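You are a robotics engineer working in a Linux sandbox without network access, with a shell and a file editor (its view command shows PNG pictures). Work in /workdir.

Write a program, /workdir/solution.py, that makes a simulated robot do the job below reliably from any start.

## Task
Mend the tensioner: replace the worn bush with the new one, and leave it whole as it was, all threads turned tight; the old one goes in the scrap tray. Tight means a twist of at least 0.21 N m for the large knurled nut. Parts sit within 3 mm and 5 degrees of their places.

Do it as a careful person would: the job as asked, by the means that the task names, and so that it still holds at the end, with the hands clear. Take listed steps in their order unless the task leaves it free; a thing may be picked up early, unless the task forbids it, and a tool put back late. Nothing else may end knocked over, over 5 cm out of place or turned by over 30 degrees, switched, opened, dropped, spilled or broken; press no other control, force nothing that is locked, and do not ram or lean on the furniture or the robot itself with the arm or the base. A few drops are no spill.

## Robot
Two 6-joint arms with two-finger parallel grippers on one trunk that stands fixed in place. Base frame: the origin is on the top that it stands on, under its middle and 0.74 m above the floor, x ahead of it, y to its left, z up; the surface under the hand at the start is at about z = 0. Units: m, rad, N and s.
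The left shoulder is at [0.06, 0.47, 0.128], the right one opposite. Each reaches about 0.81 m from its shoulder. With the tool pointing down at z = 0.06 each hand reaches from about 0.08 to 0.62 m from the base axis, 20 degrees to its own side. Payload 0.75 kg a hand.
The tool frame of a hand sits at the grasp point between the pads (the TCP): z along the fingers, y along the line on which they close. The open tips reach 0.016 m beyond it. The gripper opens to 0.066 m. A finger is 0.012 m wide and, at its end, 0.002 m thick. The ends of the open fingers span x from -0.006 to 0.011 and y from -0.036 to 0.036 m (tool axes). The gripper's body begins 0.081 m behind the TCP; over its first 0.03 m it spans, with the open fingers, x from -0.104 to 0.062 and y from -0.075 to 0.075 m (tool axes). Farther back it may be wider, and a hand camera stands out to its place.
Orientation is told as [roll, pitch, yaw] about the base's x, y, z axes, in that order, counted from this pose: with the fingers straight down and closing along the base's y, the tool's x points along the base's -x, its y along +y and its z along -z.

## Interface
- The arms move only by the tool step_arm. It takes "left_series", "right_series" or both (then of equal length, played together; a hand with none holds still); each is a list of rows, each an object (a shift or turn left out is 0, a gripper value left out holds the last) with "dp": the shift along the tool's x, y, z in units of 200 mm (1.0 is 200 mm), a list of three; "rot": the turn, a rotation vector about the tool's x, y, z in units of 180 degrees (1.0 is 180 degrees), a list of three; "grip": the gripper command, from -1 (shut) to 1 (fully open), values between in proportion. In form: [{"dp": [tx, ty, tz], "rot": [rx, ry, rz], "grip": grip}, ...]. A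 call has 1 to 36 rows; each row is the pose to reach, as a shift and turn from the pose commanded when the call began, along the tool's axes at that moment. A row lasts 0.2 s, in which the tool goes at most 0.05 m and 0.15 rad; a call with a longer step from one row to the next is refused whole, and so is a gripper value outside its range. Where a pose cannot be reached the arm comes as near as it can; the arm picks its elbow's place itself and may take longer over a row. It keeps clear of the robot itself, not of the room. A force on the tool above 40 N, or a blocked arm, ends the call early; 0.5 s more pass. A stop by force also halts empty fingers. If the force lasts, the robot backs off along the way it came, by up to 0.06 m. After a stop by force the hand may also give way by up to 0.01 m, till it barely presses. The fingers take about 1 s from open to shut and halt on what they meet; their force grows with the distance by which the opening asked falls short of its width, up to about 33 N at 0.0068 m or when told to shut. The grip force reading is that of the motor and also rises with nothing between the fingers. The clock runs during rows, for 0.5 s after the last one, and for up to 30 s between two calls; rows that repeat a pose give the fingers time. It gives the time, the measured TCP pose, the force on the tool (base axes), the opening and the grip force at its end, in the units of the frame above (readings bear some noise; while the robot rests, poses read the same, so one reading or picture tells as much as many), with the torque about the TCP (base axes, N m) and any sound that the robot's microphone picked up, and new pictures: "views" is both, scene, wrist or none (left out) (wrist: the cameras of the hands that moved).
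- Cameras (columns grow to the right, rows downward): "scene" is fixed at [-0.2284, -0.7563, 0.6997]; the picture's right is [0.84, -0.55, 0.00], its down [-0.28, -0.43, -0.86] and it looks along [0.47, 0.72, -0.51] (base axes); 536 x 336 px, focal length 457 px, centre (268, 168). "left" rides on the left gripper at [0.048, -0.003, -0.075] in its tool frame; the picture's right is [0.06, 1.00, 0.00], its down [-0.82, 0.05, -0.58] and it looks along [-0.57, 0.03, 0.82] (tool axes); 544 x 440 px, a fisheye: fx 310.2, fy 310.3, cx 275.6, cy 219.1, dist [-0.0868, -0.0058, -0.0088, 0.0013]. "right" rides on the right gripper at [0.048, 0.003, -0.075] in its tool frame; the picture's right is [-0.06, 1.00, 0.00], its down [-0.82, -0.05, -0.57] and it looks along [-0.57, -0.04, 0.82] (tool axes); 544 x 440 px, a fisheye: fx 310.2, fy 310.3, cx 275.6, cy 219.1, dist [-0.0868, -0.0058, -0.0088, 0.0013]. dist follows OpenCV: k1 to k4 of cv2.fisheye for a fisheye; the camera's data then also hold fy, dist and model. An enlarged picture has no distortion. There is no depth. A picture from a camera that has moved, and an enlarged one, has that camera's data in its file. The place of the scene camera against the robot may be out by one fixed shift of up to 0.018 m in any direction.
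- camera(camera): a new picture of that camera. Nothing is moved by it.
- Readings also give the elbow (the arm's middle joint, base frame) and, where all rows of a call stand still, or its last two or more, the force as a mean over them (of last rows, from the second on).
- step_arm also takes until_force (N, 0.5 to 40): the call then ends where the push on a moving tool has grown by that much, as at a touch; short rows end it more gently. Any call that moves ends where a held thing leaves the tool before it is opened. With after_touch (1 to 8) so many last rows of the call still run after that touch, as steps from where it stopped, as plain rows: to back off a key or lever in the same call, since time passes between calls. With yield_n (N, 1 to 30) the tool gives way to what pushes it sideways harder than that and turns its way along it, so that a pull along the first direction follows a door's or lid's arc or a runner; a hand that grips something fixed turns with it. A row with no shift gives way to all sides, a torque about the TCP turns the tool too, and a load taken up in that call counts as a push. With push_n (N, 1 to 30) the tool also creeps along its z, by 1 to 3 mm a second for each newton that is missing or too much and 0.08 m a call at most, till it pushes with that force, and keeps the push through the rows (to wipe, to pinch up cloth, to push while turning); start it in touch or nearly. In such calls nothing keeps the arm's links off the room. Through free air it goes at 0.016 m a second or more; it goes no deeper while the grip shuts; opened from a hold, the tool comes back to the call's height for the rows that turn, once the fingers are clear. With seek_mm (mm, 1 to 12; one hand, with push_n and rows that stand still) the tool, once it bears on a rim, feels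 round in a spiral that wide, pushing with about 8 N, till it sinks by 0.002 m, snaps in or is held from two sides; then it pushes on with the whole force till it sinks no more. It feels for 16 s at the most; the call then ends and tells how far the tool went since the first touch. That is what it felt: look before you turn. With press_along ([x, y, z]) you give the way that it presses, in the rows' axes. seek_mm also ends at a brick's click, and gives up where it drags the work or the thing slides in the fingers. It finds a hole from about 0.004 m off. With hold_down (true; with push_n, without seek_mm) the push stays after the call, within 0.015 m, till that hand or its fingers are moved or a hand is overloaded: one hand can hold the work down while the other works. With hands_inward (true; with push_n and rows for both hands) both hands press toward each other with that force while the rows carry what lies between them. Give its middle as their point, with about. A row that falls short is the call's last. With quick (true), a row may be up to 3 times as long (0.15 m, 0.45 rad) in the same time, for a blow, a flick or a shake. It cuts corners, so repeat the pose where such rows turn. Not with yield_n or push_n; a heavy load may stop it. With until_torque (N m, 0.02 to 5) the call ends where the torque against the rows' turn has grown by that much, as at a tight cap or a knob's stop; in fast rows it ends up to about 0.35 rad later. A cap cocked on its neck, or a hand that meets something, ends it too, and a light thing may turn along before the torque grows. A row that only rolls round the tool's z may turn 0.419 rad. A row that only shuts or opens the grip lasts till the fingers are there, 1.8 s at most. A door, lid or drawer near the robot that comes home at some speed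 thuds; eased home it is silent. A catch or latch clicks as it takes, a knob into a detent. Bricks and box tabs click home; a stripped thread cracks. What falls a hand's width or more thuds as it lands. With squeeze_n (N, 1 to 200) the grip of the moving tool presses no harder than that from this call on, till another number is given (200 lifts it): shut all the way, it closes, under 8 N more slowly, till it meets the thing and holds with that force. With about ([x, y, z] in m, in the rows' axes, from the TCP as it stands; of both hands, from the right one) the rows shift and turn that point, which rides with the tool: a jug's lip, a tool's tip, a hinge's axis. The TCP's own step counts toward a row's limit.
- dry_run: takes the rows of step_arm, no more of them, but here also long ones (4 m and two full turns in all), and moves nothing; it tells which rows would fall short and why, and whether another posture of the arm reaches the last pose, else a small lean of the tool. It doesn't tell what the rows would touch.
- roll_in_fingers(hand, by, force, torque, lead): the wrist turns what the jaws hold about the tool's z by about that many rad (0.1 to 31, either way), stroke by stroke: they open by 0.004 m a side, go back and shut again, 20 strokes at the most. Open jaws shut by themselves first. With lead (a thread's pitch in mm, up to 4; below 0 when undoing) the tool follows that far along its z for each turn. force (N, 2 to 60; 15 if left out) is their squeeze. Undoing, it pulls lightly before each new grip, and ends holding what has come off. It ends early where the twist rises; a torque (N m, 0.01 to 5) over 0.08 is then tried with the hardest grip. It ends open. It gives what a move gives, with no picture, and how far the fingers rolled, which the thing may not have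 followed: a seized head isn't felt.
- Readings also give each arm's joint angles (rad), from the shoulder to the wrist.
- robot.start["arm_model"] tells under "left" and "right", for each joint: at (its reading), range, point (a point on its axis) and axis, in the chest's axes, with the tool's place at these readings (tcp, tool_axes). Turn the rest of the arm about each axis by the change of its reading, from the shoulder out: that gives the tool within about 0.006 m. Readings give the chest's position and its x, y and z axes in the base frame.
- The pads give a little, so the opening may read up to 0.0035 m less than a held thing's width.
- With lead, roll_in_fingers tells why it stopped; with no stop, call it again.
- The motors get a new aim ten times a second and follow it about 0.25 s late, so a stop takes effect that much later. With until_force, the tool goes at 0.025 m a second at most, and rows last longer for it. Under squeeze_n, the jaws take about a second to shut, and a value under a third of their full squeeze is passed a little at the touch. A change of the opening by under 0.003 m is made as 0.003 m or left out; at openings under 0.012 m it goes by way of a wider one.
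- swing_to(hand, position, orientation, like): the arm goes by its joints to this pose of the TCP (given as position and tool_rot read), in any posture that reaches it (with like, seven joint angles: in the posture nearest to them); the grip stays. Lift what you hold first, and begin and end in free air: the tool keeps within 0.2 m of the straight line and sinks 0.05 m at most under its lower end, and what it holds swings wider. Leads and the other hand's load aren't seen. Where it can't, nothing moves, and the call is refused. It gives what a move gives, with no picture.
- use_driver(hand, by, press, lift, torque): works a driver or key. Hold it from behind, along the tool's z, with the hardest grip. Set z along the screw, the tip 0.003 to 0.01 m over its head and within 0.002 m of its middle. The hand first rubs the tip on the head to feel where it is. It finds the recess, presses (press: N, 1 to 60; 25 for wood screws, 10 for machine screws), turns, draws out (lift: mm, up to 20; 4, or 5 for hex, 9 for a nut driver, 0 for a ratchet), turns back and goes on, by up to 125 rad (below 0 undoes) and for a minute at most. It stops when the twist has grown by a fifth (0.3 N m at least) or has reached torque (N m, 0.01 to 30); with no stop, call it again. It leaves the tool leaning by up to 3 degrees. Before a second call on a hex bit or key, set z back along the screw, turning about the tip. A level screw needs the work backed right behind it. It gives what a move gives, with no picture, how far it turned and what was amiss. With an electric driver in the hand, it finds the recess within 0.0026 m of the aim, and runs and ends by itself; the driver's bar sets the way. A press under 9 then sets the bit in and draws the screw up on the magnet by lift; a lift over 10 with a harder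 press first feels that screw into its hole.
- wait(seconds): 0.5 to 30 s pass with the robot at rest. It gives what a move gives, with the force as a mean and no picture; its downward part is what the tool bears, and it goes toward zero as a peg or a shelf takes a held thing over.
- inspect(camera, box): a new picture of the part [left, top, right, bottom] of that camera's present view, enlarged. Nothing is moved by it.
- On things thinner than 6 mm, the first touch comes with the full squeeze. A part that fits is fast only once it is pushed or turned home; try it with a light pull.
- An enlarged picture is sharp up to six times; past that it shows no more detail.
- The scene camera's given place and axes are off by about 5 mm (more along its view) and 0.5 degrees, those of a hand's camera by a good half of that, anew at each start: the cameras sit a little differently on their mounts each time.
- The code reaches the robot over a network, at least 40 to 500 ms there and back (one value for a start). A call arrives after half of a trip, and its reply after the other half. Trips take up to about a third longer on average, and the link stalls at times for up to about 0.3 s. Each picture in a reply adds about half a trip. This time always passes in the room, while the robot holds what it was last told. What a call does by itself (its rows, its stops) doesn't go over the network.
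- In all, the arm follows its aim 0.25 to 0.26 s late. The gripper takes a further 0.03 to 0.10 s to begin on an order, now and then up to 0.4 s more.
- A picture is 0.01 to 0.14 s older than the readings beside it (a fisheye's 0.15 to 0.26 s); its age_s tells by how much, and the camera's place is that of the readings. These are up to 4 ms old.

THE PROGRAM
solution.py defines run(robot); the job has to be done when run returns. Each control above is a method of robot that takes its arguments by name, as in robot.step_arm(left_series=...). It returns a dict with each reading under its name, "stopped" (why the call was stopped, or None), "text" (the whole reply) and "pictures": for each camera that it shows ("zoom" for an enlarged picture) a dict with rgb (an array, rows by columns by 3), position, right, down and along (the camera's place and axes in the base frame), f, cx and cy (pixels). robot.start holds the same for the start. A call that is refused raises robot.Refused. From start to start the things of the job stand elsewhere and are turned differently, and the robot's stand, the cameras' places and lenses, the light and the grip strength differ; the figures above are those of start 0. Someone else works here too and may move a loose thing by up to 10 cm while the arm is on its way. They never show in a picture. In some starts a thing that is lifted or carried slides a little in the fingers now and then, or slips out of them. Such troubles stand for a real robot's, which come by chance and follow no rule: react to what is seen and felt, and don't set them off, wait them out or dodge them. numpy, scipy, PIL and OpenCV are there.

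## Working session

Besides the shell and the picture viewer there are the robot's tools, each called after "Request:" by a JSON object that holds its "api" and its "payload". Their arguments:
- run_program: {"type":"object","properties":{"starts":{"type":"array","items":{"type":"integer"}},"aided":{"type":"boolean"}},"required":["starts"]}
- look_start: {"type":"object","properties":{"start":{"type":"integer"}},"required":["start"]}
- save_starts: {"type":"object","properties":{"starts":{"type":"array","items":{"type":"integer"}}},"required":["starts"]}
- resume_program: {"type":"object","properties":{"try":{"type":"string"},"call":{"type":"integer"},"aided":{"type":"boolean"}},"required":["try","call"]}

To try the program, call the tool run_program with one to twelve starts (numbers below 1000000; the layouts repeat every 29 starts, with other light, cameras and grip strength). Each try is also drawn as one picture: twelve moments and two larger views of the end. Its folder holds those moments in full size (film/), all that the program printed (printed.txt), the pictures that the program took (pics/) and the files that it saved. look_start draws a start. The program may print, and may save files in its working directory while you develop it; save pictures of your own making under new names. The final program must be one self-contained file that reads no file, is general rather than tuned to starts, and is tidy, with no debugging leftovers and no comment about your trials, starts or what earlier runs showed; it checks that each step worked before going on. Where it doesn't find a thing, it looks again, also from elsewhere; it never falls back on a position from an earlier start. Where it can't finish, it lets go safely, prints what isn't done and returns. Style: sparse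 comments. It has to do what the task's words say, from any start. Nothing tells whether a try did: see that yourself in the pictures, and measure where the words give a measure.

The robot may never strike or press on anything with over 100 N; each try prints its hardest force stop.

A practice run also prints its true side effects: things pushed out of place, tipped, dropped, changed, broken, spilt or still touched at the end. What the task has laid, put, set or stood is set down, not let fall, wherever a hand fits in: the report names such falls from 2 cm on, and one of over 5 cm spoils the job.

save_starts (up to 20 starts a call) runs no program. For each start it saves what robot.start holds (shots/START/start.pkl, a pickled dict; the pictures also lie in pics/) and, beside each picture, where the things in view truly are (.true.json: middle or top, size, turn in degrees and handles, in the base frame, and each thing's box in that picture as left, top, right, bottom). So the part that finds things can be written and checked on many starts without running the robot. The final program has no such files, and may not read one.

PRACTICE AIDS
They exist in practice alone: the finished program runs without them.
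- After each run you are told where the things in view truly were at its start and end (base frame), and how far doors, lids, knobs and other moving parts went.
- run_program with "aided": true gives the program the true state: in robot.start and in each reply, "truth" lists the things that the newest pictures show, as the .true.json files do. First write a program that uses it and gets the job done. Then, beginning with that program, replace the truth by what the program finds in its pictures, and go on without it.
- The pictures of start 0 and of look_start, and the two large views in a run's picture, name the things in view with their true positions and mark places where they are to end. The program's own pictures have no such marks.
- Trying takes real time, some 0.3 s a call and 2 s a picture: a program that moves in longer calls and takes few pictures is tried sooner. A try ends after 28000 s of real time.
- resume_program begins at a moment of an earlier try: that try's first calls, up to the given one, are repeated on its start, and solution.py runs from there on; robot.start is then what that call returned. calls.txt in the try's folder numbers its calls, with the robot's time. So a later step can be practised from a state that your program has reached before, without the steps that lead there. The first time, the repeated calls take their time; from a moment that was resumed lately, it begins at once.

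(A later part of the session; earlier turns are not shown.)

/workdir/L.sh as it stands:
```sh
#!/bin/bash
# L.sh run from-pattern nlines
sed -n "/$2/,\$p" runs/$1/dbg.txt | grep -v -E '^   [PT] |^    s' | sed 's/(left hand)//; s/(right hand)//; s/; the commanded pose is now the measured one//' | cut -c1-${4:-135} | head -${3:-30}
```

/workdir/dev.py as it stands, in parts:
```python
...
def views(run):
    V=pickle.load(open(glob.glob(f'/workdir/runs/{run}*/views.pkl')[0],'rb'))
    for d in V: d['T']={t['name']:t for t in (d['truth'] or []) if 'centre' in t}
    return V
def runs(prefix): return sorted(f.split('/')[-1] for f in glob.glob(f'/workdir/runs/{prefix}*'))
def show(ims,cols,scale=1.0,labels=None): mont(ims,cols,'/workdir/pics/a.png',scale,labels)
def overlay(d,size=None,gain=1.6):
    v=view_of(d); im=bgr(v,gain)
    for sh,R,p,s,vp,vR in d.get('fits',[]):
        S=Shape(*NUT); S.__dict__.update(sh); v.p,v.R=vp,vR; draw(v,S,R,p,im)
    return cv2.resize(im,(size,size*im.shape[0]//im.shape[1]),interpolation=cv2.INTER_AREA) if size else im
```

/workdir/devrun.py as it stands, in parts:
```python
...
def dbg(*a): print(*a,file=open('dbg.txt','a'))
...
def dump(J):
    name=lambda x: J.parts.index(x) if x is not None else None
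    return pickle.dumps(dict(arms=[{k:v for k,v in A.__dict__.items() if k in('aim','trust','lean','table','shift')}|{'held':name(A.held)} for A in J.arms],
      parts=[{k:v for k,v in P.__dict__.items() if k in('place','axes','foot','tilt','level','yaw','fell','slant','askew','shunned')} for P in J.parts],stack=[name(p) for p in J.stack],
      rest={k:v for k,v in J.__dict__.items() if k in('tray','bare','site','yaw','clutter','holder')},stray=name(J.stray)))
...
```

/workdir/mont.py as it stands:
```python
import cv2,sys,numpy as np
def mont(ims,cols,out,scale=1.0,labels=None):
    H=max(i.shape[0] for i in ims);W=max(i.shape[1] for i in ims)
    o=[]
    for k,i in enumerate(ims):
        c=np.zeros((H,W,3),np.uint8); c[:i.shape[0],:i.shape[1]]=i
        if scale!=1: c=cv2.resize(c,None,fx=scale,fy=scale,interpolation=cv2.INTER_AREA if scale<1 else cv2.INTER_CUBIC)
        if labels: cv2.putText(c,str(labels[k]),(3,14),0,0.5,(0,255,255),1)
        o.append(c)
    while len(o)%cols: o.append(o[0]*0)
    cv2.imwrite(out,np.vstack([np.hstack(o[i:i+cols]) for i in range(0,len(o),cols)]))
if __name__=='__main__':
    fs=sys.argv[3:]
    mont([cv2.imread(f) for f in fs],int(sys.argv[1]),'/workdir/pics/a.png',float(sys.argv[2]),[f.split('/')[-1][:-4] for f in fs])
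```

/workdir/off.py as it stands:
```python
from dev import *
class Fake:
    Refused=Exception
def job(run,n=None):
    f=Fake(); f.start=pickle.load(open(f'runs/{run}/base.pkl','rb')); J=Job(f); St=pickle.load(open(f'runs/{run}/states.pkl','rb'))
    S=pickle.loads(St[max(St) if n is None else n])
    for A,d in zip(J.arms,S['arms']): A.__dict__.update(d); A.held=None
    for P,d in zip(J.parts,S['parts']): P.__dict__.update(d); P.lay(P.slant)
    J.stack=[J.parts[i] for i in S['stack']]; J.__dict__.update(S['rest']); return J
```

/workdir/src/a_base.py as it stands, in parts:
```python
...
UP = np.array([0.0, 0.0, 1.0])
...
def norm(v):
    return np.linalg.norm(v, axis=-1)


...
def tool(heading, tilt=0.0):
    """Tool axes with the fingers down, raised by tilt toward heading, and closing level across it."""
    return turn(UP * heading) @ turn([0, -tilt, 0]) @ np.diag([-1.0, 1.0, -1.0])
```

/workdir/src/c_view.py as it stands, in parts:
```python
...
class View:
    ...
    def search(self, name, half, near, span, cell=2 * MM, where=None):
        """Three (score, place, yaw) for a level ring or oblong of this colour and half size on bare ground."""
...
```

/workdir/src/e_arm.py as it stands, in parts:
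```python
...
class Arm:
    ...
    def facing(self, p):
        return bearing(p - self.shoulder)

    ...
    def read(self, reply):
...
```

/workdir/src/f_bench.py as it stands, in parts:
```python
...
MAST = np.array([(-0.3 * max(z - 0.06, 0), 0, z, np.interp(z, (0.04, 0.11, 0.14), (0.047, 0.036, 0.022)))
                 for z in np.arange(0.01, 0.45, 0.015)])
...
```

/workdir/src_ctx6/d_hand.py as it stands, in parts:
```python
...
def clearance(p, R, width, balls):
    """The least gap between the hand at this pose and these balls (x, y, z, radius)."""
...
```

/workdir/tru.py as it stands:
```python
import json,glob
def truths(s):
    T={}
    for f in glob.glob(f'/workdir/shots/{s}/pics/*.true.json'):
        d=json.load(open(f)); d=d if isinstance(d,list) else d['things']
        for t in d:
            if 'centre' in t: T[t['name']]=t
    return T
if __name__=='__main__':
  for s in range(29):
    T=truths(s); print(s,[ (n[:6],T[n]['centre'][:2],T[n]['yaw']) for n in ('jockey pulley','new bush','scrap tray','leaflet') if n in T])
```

Request:
{"api": "run_program", "payload": {"starts": [2054,2033,2034,2041,2043,2058,2042,2039,2035,2053,2056,2040]}}

```text
start 2054: the program ran to its end; ended at 3075 s after 2161 calls; force stops 8, the hardest at 56 N; side effects: none; picture: runs/043_start2054/film.png
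truly, at the start (base frame, m): jockey pulley middle [0.06, 0.09, 0.037], turned -90.0 degrees; new bush middle [0.13, -0.027, 0.017], turned -111.0 degrees; steel end collar middle [0.06, 0.09, 0.065], turned -90.0 degrees; large knurled nut middle [0.06, 0.09, 0.077], turned -90.0 degrees; worn bush middle [0.06, 0.09, 0.043], turned -90.0 degrees; scrap tray top [0.115, -0.177, 0.004], turned -72.0 degrees; bronze billet middle [0.46, -0.41, 0.031], turned -90.0 degrees; leaflet middle [0.399, 0.038, 0.133], turned -89.0 degrees
truly, at the end (base frame, m): 
# 318 the nut slipped out of the fingers
# 453 the left arm did not get where it was sent
# 478 lost the way to the pulley
# 506 lost the way to the pulley
# 542 the left arm did not get where it was sent
# 2046 the nut does not catch the thread
# 2059 no free place on the table
# 2087 no free place on the table
# 2115 no free place on the table
# 2144 no free place on the table
Could not fit nut: no free place on the table.
Not done: fit nut.

start 2033: the program ran to its end; ended at 838 s after 545 calls; force stops 0; side effects: none; picture: runs/043_start2033/film.png
truly, at the start (base frame, m): jockey pulley middle [0.11, 0.04, 0.037], turned -90.0 degrees; new bush middle [0.057, -0.079, 0.017], turned -170.0 degrees; steel end collar middle [0.11, 0.04, 0.065], turned -90.0 degrees; large knurled nut middle [0.11, 0.04, 0.077], turned -90.0 degrees; worn bush middle [0.11, 0.04, 0.043], turned -90.0 degrees; scrap tray top [0.177, -0.246, 0.004], turned -55.0 degrees; leaflet middle [0.432, -0.054, 0.133], turned -78.0 degrees; scrap tray middle [0.177, -0.246, 0.015], turned -55.0 degrees; bronze billet middle [0.51, -0.46, 0.031], turned -90.0 degrees
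truly, at the end (base frame, m): jockey pulley middle [0.11, 0.04, 0.037], turned -105.0 degrees; new bush middle [0.11, 0.04, 0.043], turned 164.0 degrees; steel end collar middle [0.11, 0.04, 0.065], turned -90.0 degrees; large knurled nut middle [0.11, 0.04, 0.077], turned -87.0 degrees; worn bush middle [0.176, -0.242, 0.021], turned 27.0 degrees; scrap tray top [0.177, -0.246, 0.004], turned -55.0 degrees; scrap tray middle [0.177, -0.246, 0.015], turned -55.0 degrees; bronze billet middle [0.51, -0.46, 0.031], turned -90.0 degrees; leaflet middle [0.432, -0.054, 0.133], turned -78.0 degrees; axle grease tin middle [0.5, 0.51, 0.035], turned -5.0 degrees
The bush is replaced and the nut is tight.

start 2034: the program ran to its end; ended at 816 s after 672 calls; force stops 0; side effects: none; picture: runs/043_start2034/film.png
truly, at the start (base frame, m): jockey pulley middle [0.11, 0.04, 0.037], turned -90.0 degrees; new bush middle [0.116, -0.085, 0.017], turned 50.0 degrees; steel end collar middle [0.11, 0.04, 0.065], turned -90.0 degrees; large knurled nut middle [0.11, 0.04, 0.077], turned -90.0 degrees; worn bush middle [0.11, 0.04, 0.043], turned -90.0 degrees; scrap tray top [0.052, -0.225, 0.004], turned 135.0 degrees; leaflet middle [0.385, -0.073, 0.133], turned -107.0 degrees; scrap tray middle [0.052, -0.225, 0.015], turned 135.0 degrees
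truly, at the end (base frame, m): jockey pulley middle [0.11, 0.04, 0.037], turned -89.0 degrees; new bush middle [0.11, 0.04, 0.043], turned 67.0 degrees; steel end collar middle [0.11, 0.04, 0.065], turned -91.0 degrees; large knurled nut middle [0.11, 0.04, 0.077], turned -85.0 degrees; worn bush middle [0.052, -0.226, 0.021], turned 24.0 degrees; scrap tray top [0.052, -0.225, 0.004], turned 135.0 degrees; leaflet middle [0.385, -0.073, 0.133], turned -107.0 degrees; bronze billet middle [0.51, -0.46, 0.031], turned -90.0 degrees; scrap tray middle [0.052, -0.225, 0.015], turned 135.0 degrees; axle grease tin middle [0.5, 0.51, 0.035], turned -5.0 degrees
# 411 the new bush does not go on
The bush is replaced and the nut is tight.

start 2041: the program ran to its end; ended at 700 s after 554 calls; force stops 0; side effects: none; picture: runs/043_start2041/film.png
truly, at the start (base frame, m): jockey pulley middle [0.11, -0.01, 0.037], turned -90.0 degrees; new bush middle [0.059, -0.097, 0.017], turned 48.0 degrees; steel end collar middle [0.11, -0.01, 0.065], turned -90.0 degrees; large knurled nut middle [0.11, -0.01, 0.077], turned -90.0 degrees; worn bush middle [0.11, -0.01, 0.043], turned -90.0 degrees; scrap tray top [0.01, -0.254, 0.004], turned -75.0 degrees; axle grease tin middle [0.5, 0.46, 0.035], turned -5.0 degrees; bronze billet middle [0.51, -0.51, 0.031], turned -90.0 degrees
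truly, at the end (base frame, m): jockey pulley middle [0.11, -0.01, 0.037], turned -92.0 degrees; new bush middle [0.11, -0.01, 0.043], turned 6.0 degrees; steel end collar middle [0.11, -0.01, 0.065], turned -102.0 degrees; large knurled nut middle [0.11, -0.01, 0.077], turned -100.0 degrees; worn bush middle [0.011, -0.246, 0.021], turned -135.0 degrees; scrap tray top [0.01, -0.254, 0.004], turned -75.0 degrees; leaflet middle [0.378, 0.047, 0.133], turned -98.0 degrees; axle grease tin middle [0.5, 0.46, 0.035], turned -5.0 degrees; bronze billet middle [0.51, -0.51, 0.031], turned -90.0 degrees; scrap tray middle [0.01, -0.254, 0.015], turned -75.0 degrees
The bush is replaced and the nut is tight.

start 2043: the program ran to its end; ended at 857 s after 548 calls; force stops 1, the hardest at 40 N; side effects: none; picture: runs/043_start2043/film.png
truly, at the start (base frame, m): jockey pulley middle [0.11, 0.09, 0.037], turned -90.0 degrees; new bush middle [0.19, 0.052, 0.017], turned 89.0 degrees; large knurled nut middle [0.11, 0.09, 0.077], turned -90.0 degrees; worn bush middle [0.11, 0.09, 0.043], turned -90.0 degrees; scrap tray top [0.021, -0.157, 0.004], turned -87.0 degrees; bronze billet middle [0.51, -0.41, 0.031], turned -90.0 degrees; axle grease tin middle [0.5, 0.56, 0.035], turned -5.0 degrees; leaflet middle [0.337, 0.061, 0.133], turned -89.0 degrees
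truly, at the end (base frame, m): jockey pulley middle [0.11, 0.089, 0.037], turned -103.0 degrees; new bush middle [0.11, 0.09, 0.043], turned 162.0 degrees; steel end collar middle [0.11, 0.09, 0.065], turned -102.0 degrees; large knurled nut middle [0.11, 0.09, 0.077], turned -96.0 degrees; worn bush middle [0.023, -0.155, 0.021], turned 63.0 degrees; scrap tray top [0.021, -0.157, 0.004], turned -87.0 degrees; leaflet middle [0.337, 0.061, 0.133], turned -89.0 degrees; bronze billet middle [0.51, -0.41, 0.031], turned -90.0 degrees; axle grease tin middle [0.5, 0.56, 0.035], turned -5.0 degrees; scrap tray middle [0.021, -0.157, 0.015], turned -87.0 degrees
The bush is replaced and the nut is tight.

start 2058: the program ran to its end; ended at 960 s after 640 calls; force stops 0; side effects: none; picture: runs/043_start2058/film.png
truly, at the start (base frame, m): jockey pulley middle [0.31, 0.04, 0.037], turned -90.0 degrees; new bush middle [0.179, -0.05, 0.017], turned 35.0 degrees; steel end collar middle [0.31, 0.04, 0.065], turned -90.0 degrees; large knurled nut middle [0.31, 0.04, 0.077], turned -90.0 degrees; worn bush middle [0.31, 0.04, 0.043], turned -90.0 degrees; scrap tray top [0.36, -0.124, 0.004], turned 85.0 degrees; scrap tray middle [0.36, -0.124, 0.015], turned 85.0 degrees; leaflet middle [0.626, 0.007, 0.133], turned -86.0 degrees
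truly, at the end (base frame, m): jockey pulley middle [0.31, 0.04, 0.037], turned -75.0 degrees; new bush middle [0.31, 0.04, 0.043], turned 75.0 degrees; steel end collar middle [0.31, 0.039, 0.065], turned -103.0 degrees; large knurled nut middle [0.31, 0.04, 0.077], turned -97.0 degrees; worn bush middle [0.355, -0.119, 0.021], turned 129.0 degrees; scrap tray middle [0.36, -0.124, 0.015], turned 85.0 degrees
The bush is replaced and the nut is tight.

start 2042: the program ran to its end; ended at 1115 s after 757 calls; force stops 0; side effects: none; picture: runs/043_start2042/film.png
truly, at the start (base frame, m): jockey pulley middle [0.26, -0.01, 0.037], turned -90.0 degrees; new bush middle [0.343, 0.025, 0.017], turned -92.0 degrees; steel end collar middle [0.26, -0.01, 0.065], turned -90.0 degrees; large knurled nut middle [0.26, -0.01, 0.077], turned -90.0 degrees; worn bush middle [0.26, -0.01, 0.043], turned -90.0 degrees; scrap tray top [0.353, -0.314, 0.004], turned -106.0 degrees; scrap tray middle [0.353, -0.314, 0.015], turned -106.0 degrees; leaflet middle [0.592, -0.022, 0.133], turned -100.0 degrees
truly, at the end (base frame, m): jockey pulley middle [0.26, -0.01, 0.037], turned -91.0 degrees; new bush middle [0.26, -0.01, 0.043], turned 53.0 degrees; steel end collar middle [0.26, -0.01, 0.065], turned -91.0 degrees; large knurled nut middle [0.26, -0.01, 0.077], turned -114.0 degrees; worn bush middle [0.355, -0.314, 0.021], turned 121.0 degrees; scrap tray top [0.353, -0.314, 0.004], turned -106.0 degrees; scrap tray middle [0.353, -0.314, 0.015], turned -106.0 degrees
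# 609 the nut jams before it is down
The bush is replaced and the nut is tight.

start 2039: the program ran to its end; ended at 704 s after 515 calls; force stops 0; side effects: none; picture: runs/043_start2039/film.png
truly, at the start (base frame, m): jockey pulley middle [0.16, 0.09, 0.037], turned -90.0 degrees; new bush middle [0.075, 0.115, 0.017], turned -34.0 degrees; steel end collar middle [0.16, 0.09, 0.065], turned -90.0 degrees; large knurled nut middle [0.16, 0.09, 0.077], turned -90.0 degrees; worn bush middle [0.16, 0.09, 0.043], turned -90.0 degrees; scrap tray top [0.26, -0.106, 0.004], turned -61.0 degrees; scrap tray middle [0.26, -0.106, 0.015], turned -61.0 degrees; leaflet middle [0.496, 0.04, 0.133], turned -96.0 degrees; axle grease tin middle [0.55, 0.56, 0.035], turned -5.0 degrees
truly, at the end (base frame, m): jockey pulley middle [0.16, 0.09, 0.037], turned -123.0 degrees; new bush middle [0.16, 0.09, 0.043], turned -102.0 degrees; steel end collar middle [0.16, 0.09, 0.065], turned -90.0 degrees; large knurled nut middle [0.16, 0.09, 0.077], turned -105.0 degrees; worn bush middle [0.262, -0.108, 0.021], turned 105.0 degrees; scrap tray top [0.26, -0.106, 0.004], turned -61.0 degrees; scrap tray middle [0.26, -0.106, 0.015], turned -61.0 degrees; bronze billet middle [0.56, -0.41, 0.031], turned -90.0 degrees; leaflet middle [0.496, 0.04, 0.133], turned -96.0 degrees
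The bush is replaced and the nut is tight.

start 2035: the program ran to its end; ended at 829 s after 530 calls; force stops 0; side effects: none; picture: runs/043_start2035/film.png
truly, at the start (base frame, m): jockey pulley middle [0.26, 0.09, 0.037], turned -90.0 degrees; new bush middle [0.285, -0.107, 0.017], turned -45.0 degrees; steel end collar middle [0.26, 0.09, 0.065], turned -90.0 degrees; large knurled nut middle [0.26, 0.09, 0.077], turned -90.0 degrees; worn bush middle [0.26, 0.09, 0.043], turned -90.0 degrees; scrap tray top [0.173, -0.105, 0.004], turned -92.0 degrees; leaflet middle [0.475, -0.006, 0.133], turned -92.0 degrees; scrap tray middle [0.173, -0.105, 0.015], turned -92.0 degrees
truly, at the end (base frame, m): jockey pulley middle [0.26, 0.09, 0.037], turned -88.0 degrees; new bush middle [0.26, 0.09, 0.043], turned -9.0 degrees; steel end collar middle [0.26, 0.09, 0.065], turned -89.0 degrees; large knurled nut middle [0.26, 0.09, 0.077], turned -85.0 degrees; worn bush middle [0.174, -0.107, 0.021], turned 136.0 degrees; scrap tray top [0.173, -0.105, 0.004], turned -92.0 degrees; scrap tray middle [0.173, -0.105, 0.015], turned -92.0 degrees; leaflet middle [0.475, -0.006, 0.133], turned -92.0 degrees
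The bush is replaced and the nut is tight.

start 2053: the program ran to its end; ended at 727 s after 590 calls; force stops 0; side effects: none; picture: runs/043_start2053/film.png
truly, at the start (base frame, m): jockey pulley middle [0.21, 0.04, 0.037], turned -90.0 degrees; new bush middle [0.265, -0.072, 0.017], turned -10.0 degrees; steel end collar middle [0.21, 0.04, 0.065], turned -90.0 degrees; large knurled nut middle [0.21, 0.04, 0.077], turned -90.0 degrees; worn bush middle [0.21, 0.04, 0.043], turned -90.0 degrees; scrap tray top [0.074, -0.158, 0.004], turned -67.0 degrees; leaflet middle [0.478, -0.073, 0.133], turned -99.0 degrees; scrap tray middle [0.074, -0.158, 0.015], turned -67.0 degrees
truly, at the end (base frame, m): jockey pulley middle [0.21, 0.04, 0.037], turned -93.0 degrees; new bush middle [0.21, 0.04, 0.043], turned -24.0 degrees; steel end collar middle [0.21, 0.04, 0.065], turned -90.0 degrees; large knurled nut middle [0.21, 0.04, 0.077], turned -89.0 degrees; worn bush middle [0.075, -0.157, 0.021], turned 139.0 degrees; scrap tray top [0.074, -0.158, 0.004], turned -67.0 degrees; leaflet middle [0.478, -0.073, 0.133], turned -99.0 degrees; scrap tray middle [0.074, -0.158, 0.015], turned -67.0 degrees
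The bush is replaced and the nut is tight.

start 2056: the program ran to its end; ended at 717 s after 523 calls; force stops 0; side effects: none; picture: runs/043_start2056/film.png
truly, at the start (base frame, m): jockey pulley middle [0.16, 0.09, 0.037], turned -90.0 degrees; new bush middle [0.3, 0.106, 0.017], turned -80.0 degrees; steel end collar middle [0.16, 0.09, 0.065], turned -90.0 degrees; large knurled nut middle [0.16, 0.09, 0.077], turned -90.0 degrees; worn bush middle [0.16, 0.09, 0.043], turned -90.0 degrees; scrap tray top [0.279, -0.08, 0.004], turned 49.0 degrees; bronze billet middle [0.56, -0.41, 0.031], turned -90.0 degrees; leaflet middle [0.503, 0.047, 0.133], turned -87.0 degrees; scrap tray middle [0.279, -0.08, 0.015], turned 49.0 degrees
truly, at the end (base frame, m): jockey pulley middle [0.16, 0.09, 0.037], turned -77.0 degrees; new bush middle [0.16, 0.09, 0.043], turned -98.0 degrees; steel end collar middle [0.16, 0.089, 0.065], turned -87.0 degrees; large knurled nut middle [0.16, 0.09, 0.077], turned -109.0 degrees; worn bush middle [0.279, -0.079, 0.021], turned 106.0 degrees; scrap tray top [0.279, -0.08, 0.004], turned 49.0 degrees; scrap tray middle [0.279, -0.08, 0.015], turned 49.0 degrees; bronze billet middle [0.56, -0.41, 0.031], turned -90.0 degrees; leaflet middle [0.503, 0.047, 0.133], turned -87.0 degrees; axle grease tin middle [0.55, 0.56, 0.035], turned -5.0 degrees
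The bush is replaced and the nut is tight.

start 2040: the program ran to its end; ended at 1002 s after 802 calls; force stops 0; side effects: none; picture: runs/043_start2040/film.png
truly, at the start (base frame, m): jockey pulley middle [0.26, 0.04, 0.037], turned -90.0 degrees; new bush middle [0.375, 0.028, 0.017], turned 125.0 degrees; steel end collar middle [0.26, 0.04, 0.065], turned -90.0 degrees; large knurled nut middle [0.26, 0.04, 0.077], turned -90.0 degrees; worn bush middle [0.26, 0.04, 0.043], turned -90.0 degrees; scrap tray top [0.246, -0.242, 0.004], turned -97.0 degrees; scrap tray middle [0.246, -0.242, 0.015], turned -97.0 degrees; leaflet middle [0.52, 0.094, 0.133], turned -91.0 degrees
truly, at the end (base frame, m): jockey pulley middle [0.26, 0.04, 0.037], turned -92.0 degrees; new bush middle [0.26, 0.04, 0.043], turned 47.0 degrees; steel end collar middle [0.26, 0.04, 0.065], turned -109.0 degrees; large knurled nut middle [0.26, 0.04, 0.077], turned -113.0 degrees; worn bush middle [0.244, -0.238, 0.021], turned 115.0 degrees; scrap tray top [0.246, -0.242, 0.004], turned -97.0 degrees; scrap tray middle [0.246, -0.242, 0.015], turned -97.0 degrees; leaflet middle [0.52, 0.094, 0.133], turned -91.0 degrees
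# 249 the new bush slipped out of the fingers
# 272 the new bush slipped out of the fingers
# 399 the new bush slipped out of the fingers
The bush is replaced and the nut is tight.
```

```bash
cd /workdir; for s in 2033 2034 2041 2043 2058 2042 2039 2035 2053 2056 2040; do echo -n "$s: "; grep -E '^ roll0.04' runs/043_start$s/dbg.txt | sed -E 's/.*T\[ *[-0-9.]+ +[-0-9.]+ +([-0-9.]+) *\].*/\1/' | tr '\n' ' '; grep '## twist' runs/043_start$s/dbg.txt | tr '\n' ' '; echo; done; sed -n '/===== fit_nut/,$p' runs/043_start2034/dbg.txt | grep -E '^ (roll|gauge|close)' | tail -22 | cut -c1-140
```

```text
2033: 0.34 0.38 0.4 ## twist 0.38 
2034: 0.19 0.25 0.4 0.33 0.31 0.34 0.37 ## twist 0.37 
2041: 0.13 0.18 0.19 0.27 0.26 0.28 0.35 0.33 ## twist 0.33 
2043: 0.3 0.25 0.28 0.27 0.35 0.26 0.3 0.36 ## twist 0.35 
2058: 0.29 0.27 0.31 0.32 0.37 0.44 ## twist 0.37 
2042: 0.28 0.38 0.37 0.15 0.27 0.27 0.3 0.31 0.36 0.35 0.37 ## twist 0.37 ## twist 0.36 
2039: 0.28 0.32 0.35 0.31 0.29 0.36 0.39 0.36 ## twist 0.36 
2035: 0.31 0.3 0.39 0.38 ## twist 0.38 
2053: 0.15 0.27 0.42 0.43 ## twist 0.42 
2056: 0.3 0.23 0.27 0.35 0.37 0.39 ## twist 0.37 
2040: 0.24 0.4 0.43 ## twist 0.40 
 roll-5.40 False l #611 t719 p[108.   40.   91.3] w47.9 F[-0.4  0.2 -0.3] T[ 0.02  0.04 -0.05] lag4
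 close nut True l #613 t721 p[108.4  40.4  90.9] w31.0 F[ 1.6 -9.6  0.3] T[ 0.18  0.23 -0.04]
 roll5.40 False l #615 t726 p[107.7  40.5  89.2] w31.0 F[ 1.2 -0.8  6.1] T[0.06 0.33 0.07] lag-11
 roll-5.39 False l #618 t732 p[108.4  40.6  89.7] w48.1 F[ 0.5 -4.2  0.5] T[ 0.19 -0.06 -0.04] lag4
 close nut True l #621 t736 p[108.6  40.   89.5] w31.0 F[0.4 3.1 1.6] T[-0.08  0.33  0.  ]
 roll5.30 False l #623 t740 p[108.   39.9  88.5] w31.0 F[-0.1  0.7  4. ] T[-0.26  0.11  0.02] lag-6
 roll-5.30 False l #626 t746 p[108.1  39.4  88.7] w48.1 F[ 0.6 -5.6  0.9] T[0.21 0.01 0.  ] lag1
 close nut True l #628 t748 p[108.4  40.5  88.4] w31.0 F[  1.8 -11.9   0.2] T[0.34 0.26 0.05]
 roll3.40 False l #630 t759 p[107.7  38.7  87.3] w31.0 F[ 0.3 -4.1  3.4] T[0.03 0.05 0.01] lag-1
 roll-3.40 False l #633 t764 p[108.1  38.4  87.5] w47.9 F[ 0.6 -4.7  0.1] T[0.11 0.09 0.01] lag-0
 close nut True l #635 t766 p[108.2  39.8  89. ] w31.0 F[-0.4  1.5 -7.7] T[-0.37  0.1   0.05]
 roll3.40 stopped in row 23 (left hand): the torque grew by the amount asked; the commanded pose is now the measured one l #637 t773 p[108.4
 roll-2.08 False l #640 t777 p[108.7  38.1  89.1] w47.9 F[ 1.2 -1.4 -1.3] T[-0.1   0.06 -0.01] lag-16
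 close nut True l #644 t782 p[108.5  40.   88.2] w31.0 F[ 0.8 -0.9  1. ] T[-0.07  0.03 -0.02]
 roll0.04 False l #646 t784 p[108.6  40.2  88.4] w31.0 F[-0.3 -0.4  4.1] T[0.24 0.22 0.19] lag-26
 roll0.04 False l #647 t785 p[108.7  40.   88.3] w31.0 F[ 0.5 -0.4  5.2] T[0.3  0.23 0.25] lag-40
 roll0.04 False l #648 t786 p[108.6  40.   88.3] w30.8 F[-0.7 -0.4  5.3] T[0.23 0.07 0.4 ] lag-47
 roll0.04 False l #649 t787 p[108.2  39.5  88.4] w30.8 F[-1.4  1.4  2.2] T[-0.07 -0.07  0.33] lag-36
 roll0.04 False l #650 t788 p[107.9  38.9  88.3] w30.8 F[-0.6 -3.9  5.2] T[0.34 0.11 0.31] lag-37
 roll0.04 False l #651 t790 p[107.9  39.2  88.2] w31.0 F[-0.3 -0.8  3.7] T[0.04 0.22 0.34] lag-33
 roll0.04 False l #652 t791 p[107.9  39.2  88.1] w31.0 F[-1.   1.8  2.3] T[-0.06  0.24  0.37] lag-40
 gauge nut 69.4
```

```bash
cd /workdir; grep -E '^(=====|##| lane| survey|STOP|REACH| beside| gauge)' runs/043_start2054/dbg.txt | sed 's/(left hand)//; s/(right hand)//; s/; the commanded pose is now the measured one//; s/(the readings are from after the stop)//' | cut -c1-125 | head -70
```

```text
===== look_round call 0 t 0.0
 survey [52.74 78.76 -0.55] [ 12.78 -16.48   0.32] [array([2.23, 1.1 , 0.  ]), array([-1.45,  0.1 ,  0.  ])] [ 0.12 -0.04  0.
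===== take_off_nut call 9 t 17.1
STOP 318 stopped in row 9 : the held thing left the tool
## FAILED 318 the nut slipped out of the fingers
 gauge nut 55.8
## found nut [110.42 161.94   3.07] 0.0 
===== take_off_collar call 358 t 494.1
===== take_out_bush call 395 t 540.0
 lane 57 bend -26 gap 1
 lane 63 bend -28 gap 5
 beside 29
STOP 452 stopped in row 23 : the force on the tool passed its limit at 51 N  (hand on the other arm)
STOP 453 stopped in row 5 : the arm was blocked (hand on the other arm)
## FAILED 453 the left arm did not get where it was sent
 lane 63 bend -28 gap 5
STOP 478 stopped in row 3 : the force on the tool passed its limit at 40 N 
## FAILED 478 lost the way to the pulley
STOP 482 stopped in row 4 : the force on the tool passed its limit at 46 N 
REACH 489  row 6 (row 6: the arm would meet the robot's body; short by 0.004 m and 0.017 rad)
REACH 490  row 3 (row 3: the arm can't take that pose from this posture; short by 0.02 m and 0.07 rad)
 lane 63 bend -28 gap 5
STOP 506 stopped in row 3 : the force on the tool passed its limit at 46 N 
## FAILED 506 lost the way to the pulley
STOP 510 stopped in row 4 : the force on the tool passed its limit at 47 N 
STOP 512 stopped in row 3 : the force on the tool passed its limit at 56 N 
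REACH 517  row 5 (row 5: the arm would meet the robot's body; short by 0.01 m and 0.052 rad)
 lane 63 bend -28 gap 5
 beside 29
STOP 541 stopped in row 22 : the force on the tool passed its limit at 46 N  (hand on the other arm)
STOP 542 stopped in row 4 : the force on the tool passed its limit at 40 N  (hand on the other arm)
## FAILED 542 the left arm did not get where it was sent
 lane 63 bend -28 gap 5
 beside 29
===== scrap_bush call 634 t 940.0
===== fit_bush call 666 t 985.2
 gauge new bush 26.5
===== fit_collar call 762 t 1110.6
 gauge collar 59.4
===== fit_nut call 814 t 1173.9
 gauge nut 63.6
## FAILED 2046 the nut does not catch the thread
## FAILED 2059 no free place on the table
## FAILED 2087 no free place on the table
## FAILED 2115 no free place on the table
## FAILED 2144 no free place on the table
===== end 2161 3074.8
```

View /workdir/runs/043_start2054/film.png

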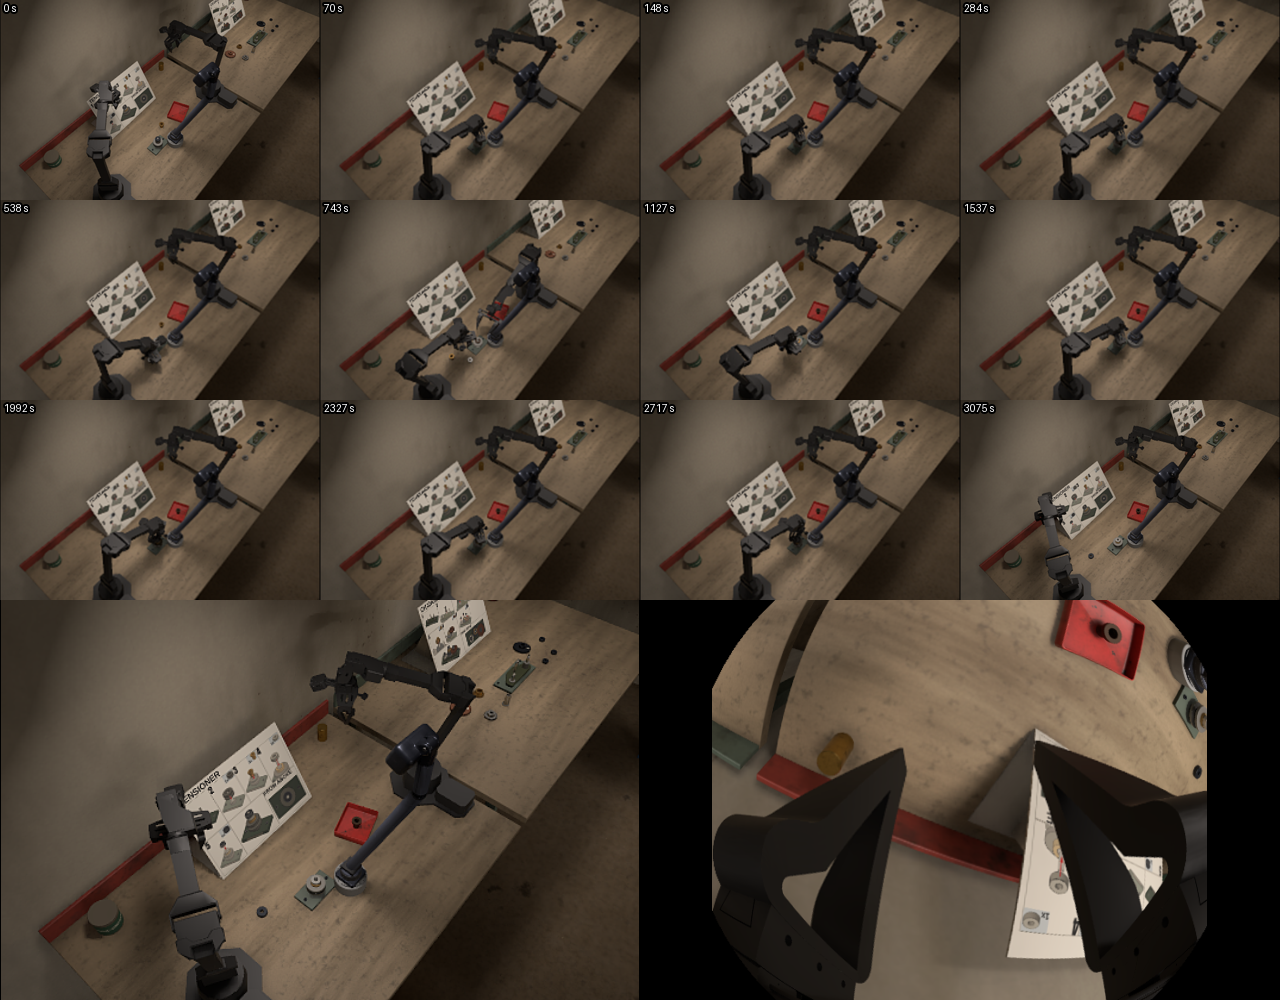

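```bash
cd /workdir; cat > t11.py <<'E'
from off import *
import re
from tru import truths
for r in runs('043')+runs('034')+runs('038'):
    s=int(r.split('start')[1]); J=job(r); T=truths(s%29)['jockey pulley']['centre']
    h=J.left.facing(J.site)+np.linspace(-2.7,2.7,19)
    g=np.array([clearance(J.site+UP*.088,tool(a),.046,MAST) for a in h])*1e3
    print(s%29,np.round((J.site-T)[:2]*1e3),np.round((J.site-J.right.shift-T)[:2]*1e3),np.round(g).astype(int) if g.min()<20 else '')
E
python3 t11.py; ./L.sh 043_start2054 'FAILED 453' 32 150
```

```text
3 [-3.  5.] [7. 3.] 
4 [-2. -0.] [ 5. -3.] 
5 [-4. -1.] [-13.   3.] 
9 [-0.  4.] [-9.  8.] 
10 [-1.  9.] [ 5. -9.] 
11 [-2. -1.] [14. -8.] [33 41 23 21 19 37 34 31 33 31 29 32 42 40 40 42 33 29 30]
12 [-5.  0.] [0. 5.] 
13 [3. 1.] [-0.  3.] 
23 [ 2. -5.] [-8. -1.] 
24 [-10.  -9.] [-10.  -8.] [11 16 14 15 18  4 -6 -7 14 27 17 14 17 11 12 18 26 24 23]
26 [ 3. 11.] [0. 2.] 
28 [6. 5.] [-2. -2.] 
15 [ 3. -1.] [-4.  3.] 
16 [-1.  2.] [-6. -1.] 
14 [-3. -5.] [ 4. -6.] 
18 [1. 3.] [ 6. -1.] 
25 [-2.  0.] [-12.   3.] 
0 [-4. -9.] [ 1. -1.] 
17 [ 1. -2.] [-4. -1.] 
18 [1. 2.] [ 8. -2.] 
19 [0. 1.] [ 2. -1.] 
20 [5. 4.] [10. -4.] 
21 [2. 6.] [-5.  7.] 
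22 [-1. -1.] [ 4. -2.] 
23 [ 2. -6.] [-9. -2.] 
24 [-10.  -9.] [-8. -1.] [11 16 14 15 18  3 -6 -7 15 26 17 15 17 11 12 18 25 24 23]
## FAILED 453 the left arm did not get where it was sent
 goto False [-0.76  1.3  13.  ] r #458 t641 p[74.9 66.9 68.2] w66.0 F[-3.4 -7.7  3.1] T[0.09 0.27 0.15]
 goto True [-0.71 -0.46  3.23] r #460 t644 p[83.9 56.9 88.4] w66.0 F[-2.3 -7.9  2.4] T[0.08 0.19 0.18]
 goto True [0.72 0.08 2.3 ] r #461 t645 p[103.4  32.2  92.5] w66.0 F[ 5.   7.9 -3.8] T[0.03 0.14 0.25]
 goto True [-0.14 -0.74  2.29] r #462 t647 p[115.3 -10.5 112.5] w66.0 F[ 4.3  6.3 -4.7] T[0.13 0.14 0.16]
 goto True [-0.66 -1.14  2.98] r #463 t650 p[ 51.9 -31.7 184.2] w66.0 F[ 0.8  9.1 -3.3] T[ 0.28 -0.04  0.07]
  tray True [ 100.   -178.     -0.55]
  hints v31 [('0.88', array([108., 241.])), ('0.47', array([106., 217.]))]
  sight v32 new bush True [107.72 241.36  -1.92] [-1.27  3.26 -1.27]  0.62
 lane 63 bend -28 gap 5
 goto True [ 2.16  0.37 -1.34] r #471 t671 p[117.6  -9.3 139.8] w66.0 F[-3.9 -6.2  1.9] T[-0.1  -0.09 -0.23]
 goto True [-0.23  0.05 -2.47] r #476 t678 p[102.5  32.1  83.7] w66.0 F[ 3.2  9.6 -4.8] T[-0.04 -0.18 -0.19]
STOP 478 stopped in row 3 : the force on the tool passed its limit at 40 N (the readings are from after the stop)
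 goto False [  7.1  -14.18   0.53] r #478 t680 p[91.7 43.1 81.7] w66.0 F[ 3.1 11.4 -1.3] T[-0.1  -0.16 -0.18]
## FAILED 478 lost the way to the pulley
STOP 482 stopped in row 4 : the force on the tool passed its limit at 46 N (the readings are from after the stop)
 goto False [  2.9  -11.9   23.66] r #482 t687 p[78.6 53.7 78.8] w66.0 F[4.9 7.8 0.9] T[-0.24  0.11  0.37]
 goto False [-5.28 -4.12 -4.29] r #484 t690 p[79.3 53.2 80.9] w66.0 F[ 0.4 -9.8 -9.4] T[0.09 0.33 0.29]
 goto False [-2.94  2.73  8.41] r #486 t692 p[99.8 34.8 98.6] w66.0 F[-3.2  0.3  3.6] T[-0.04  0.   -0.31]
 goto True [4.12 0.68 3.28] r #488 t695 p[119.6  -9.  113.5] w66.0 F[-1.8 -5.1  1.3] T[0.07 0.16 0.11]
REACH 489  row 6 (row 6: the arm would meet the robot's body; short by 0.004 m and 0.017 rad)
 goto False [ 9.85  0.58 -2.11] r #489 t697 p[ 62.4 -29.9 179.1] w65.8 F[ 1.2  7.5 -3.6] T[ 0.25 -0.08  0.18]
REACH 490  row 3 (row 3: the arm can't take that pose from this posture; short by 0.02 m and 0.07 rad)
  tray True [ 103.   -179.     -0.55]
  hints v35 [('0.90', array([108., 242.])), ('0.46', array([106., 218.]))]
  sight v36 new bush True [108.05 242.22  -3.19] [0.09 3.1  0.32]  0.63
 lane 63 bend -28 gap 5
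 goto True [-3.66 -1.59 -1.98] r #504 t724 p[99.1 30.5 84.2] w66.0 F[-1.6 -9.2 -4.2] T[-0.04  0.24  0.17]
STOP 506 stopped in row 3 : the force on the tool passed its limit at 46 N (the readings are from after the stop)
 goto False [  0.63 -18.15  -6.47] r #506 t726 p[85.2 39.2 74.7] w66.0 F[ 3.5 12.5 -3.7] T[-0.05  0.08  0.2 ]
## FAILED 506 lost the way to the pulley
STOP 510 stopped in row 4 : the force on the tool passed its limit at 47 N (the readings are from after the stop)
```

```bash
cd /workdir; sed -n '/===== take_out_bush/,/===== scrap_bush/p' runs/043_start2054/dbg.txt | grep -E '^   T|lane|FAILED|STOP' | cut -c1-90 | sed -n '4,46p'; cat > t12.py <<'E'
from dev import *
V=views('043_start2054'); ids=[i for i,d in enumerate(V) if d['side']=='right' and 435<d['n']<507 and d['R'][2,2]>-0.5]
show([overlay(V[i],400) for i in ids],3,1.0,[str(i) for i in ids])
E
python3 t12.py
```

```text
 lane 63 bend -28 gap 5
   T v28 2 0.31 d [ 8.94  8.27 10.51] [-1.81 -1.24  2.59]
   T v29 2 0.40 d [ 2.78 -7.77  2.36] [ 1.48  3.25 -5.98]
   T v30 2 0.38 d [-4.61  1.75 -1.15] [-1.15 -2.72 -0.73]
STOP 452 stopped in row 23 (left hand): the force on the tool passed its limit at 51 N (th
STOP 453 stopped in row 5 (left hand): the arm was blocked (hand on the other arm); the co
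## FAILED 453 the left arm did not get where it was sent
   T v31 2 0.48 d [-0.13  0.9  -0.57] [-0.39 -1.72  1.91]
 lane 63 bend -28 gap 5
   T v33 2 0.37 d [-4.04 53.31 -6.89] [-3.45 -4.14  1.79]
   T v34 2 0.26 d [-10.24  20.62   2.18] [-2.31 -0.55  4.57]
STOP 478 stopped in row 3 (right hand): the force on the tool passed its limit at 40 N (th
## FAILED 478 lost the way to the pulley
STOP 482 stopped in row 4 (right hand): the force on the tool passed its limit at 46 N (th
   T v35 2 0.47 d [-0.49 -0.86  0.07] [0.27 1.7  0.45]
 lane 63 bend -28 gap 5
   T v37 2 0.35 d [-18.84  71.49 -20.37] [-6.54 -6.42  3.06]
   T v38 2 0.18 d [ 0.39 -9.25  5.88] [0.15 1.76 2.51]
STOP 506 stopped in row 3 (right hand): the force on the tool passed its limit at 46 N (th
## FAILED 506 lost the way to the pulley
STOP 510 stopped in row 4 (right hand): the force on the tool passed its limit at 47 N (th
STOP 512 stopped in row 3 (right hand): the force on the tool passed its limit at 56 N (th
   T v39 2 0.48 d [ 0.7  -0.16  0.98] [ 0.98 -0.72 -4.54]
 lane 63 bend -28 gap 5
   T v41 2 0.40 d [12.81  8.8  11.91] [-1.24 -0.73 -2.79]
   T v42 2 0.40 d [ 1.05 -6.    3.32] [0.25 3.35 0.89]
   T v43 2 0.37 d [-4.18  2.57 -0.35] [ 0.14 -1.82 -1.36]
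STOP 541 stopped in row 22 (left hand): the force on the tool passed its limit at 46 N (th
STOP 542 stopped in row 4 (left hand): the force on the tool passed its limit at 40 N (the
## FAILED 542 the left arm did not get where it was sent
   T v44 2 0.48 d [-0.22 -1.6   1.13] [1.05 0.31 3.29]
 lane 63 bend -28 gap 5
   T v46 2 0.40 d [12.88 13.57 11.4 ] [-2.58 -0.82 -2.08]
   T v47 2 0.42 d [-0.34 -6.84  2.96] [ 0.54  2.73 -0.01]
   T v48 2 0.36 d [-0.98  1.15  1.48] [ 0.76 -1.4  -1.06]
   T v49 2 0.52 d [-0.06  0.3  -1.68] [0.33 0.42 2.02]
   T v50 2 0.47 d [-0.63  0.41  0.91] [-0.27  0.12  0.05]
   T v51 2 0.46 d [-0.17 -0.33  0.72] [-0.26  0.01  0.23]
```

View /workdir/pics/a.png

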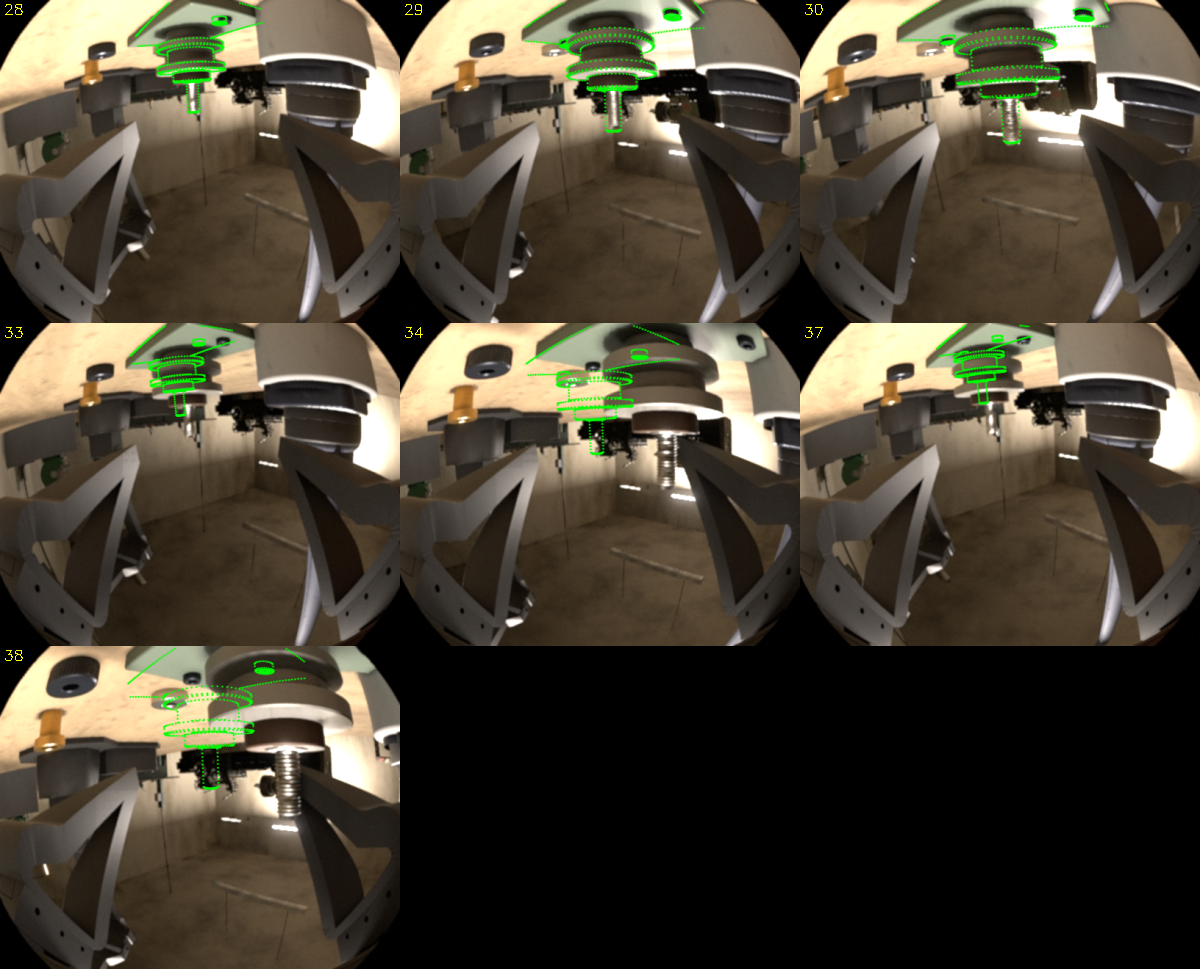

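```bash
cd /workdir; cat > t12.py <<'E'
from off import *
import re
S=[]
for r in runs('043')+runs('034')+runs('038'):
    V=views(r); t=open(f'runs/{r}/dbg.txt').read(); out=[]
    for i,d in enumerate(V):
        if d['side']=='right' and d['R'][2,2]>-0.5 and d.get('fits'):
            m=re.search(r'   T v%d \d+ ([\d.]+) d \[(.*?)\] \[(.*?)\]'%i,t)
            if m: out.append('%s %2.0f %2.0f|'%(m[1],norm(np.array(m[2].split(),float)),norm(np.array(m[3].split(),float)))); S.append((r,i))
    if out: print(r[9:],*out[:9])
pickle.dump(S,open('side.pkl','wb'))
E
python3 t12.py
```

```text
2033 0.39 14  7| 0.44 14  4| 0.43  1  1|
2034 0.47  9  3| 0.49  3  1| 0.43  1  1|
2035 0.44 24  4| 0.47  2  1| 0.43  2  0|
2039 0.50 17  2| 0.47  3  0| 0.45  4  1|
2040 0.45 11  0| 0.43  2  1| 0.41  1  1|
2041 0.43 14  2| 0.41  2  1| 0.37  1  1|
2042 0.41 29  5| 0.41 12  2| 0.39  0  3|
2043 0.51 21  4| 0.50  2  1| 0.49  1  1|
2053 0.39 12  4| 0.40  2  1| 0.41  1  1|
2054 0.31 16  3| 0.40  9  7| 0.38  5  3| 0.37 54  6| 0.26 23  5| 0.35 77 10| 0.18 11  3| 0.40 20  3| 0.40  7  3|
2056 0.49 17  2| 0.46  3  1| 0.43  3  1|
2058 0.49 32  3| 0.47  6  1| 0.46  5  1|
1001 0.48 13  2| 0.48  2  2| 0.43  2  2|
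1002 0.50  7  2| 0.48  2  1| 0.45  2  2|
43 0.46  5  2| 0.45  1  0| 0.42  0  1|
47 0.41 36  6| 0.45  5  1| 0.43  3  1|
54 0.48  9  2| 0.46  2  1| 0.41  1  1|
58 0.43 17  2| 0.39  7  2| 0.41  5  3|
1003 0.47  8  2| 0.45  2  0| 0.44  2  0|
1004 0.46 37  5| 0.47  4  1| 0.43  4  1|
1005 0.44 23  7| 0.48  3  3| 0.43  4  0|
1006 0.49 10  4| 0.43  2  2| 0.42  2  1|
1007 0.44 17  2| 0.45  4  4| 0.45  2  1|
1008 0.44 33  5| 0.46  5  0| 0.43  3  1|
1009 0.47 13  6| 0.46  2  1| 0.44  1  0|
```

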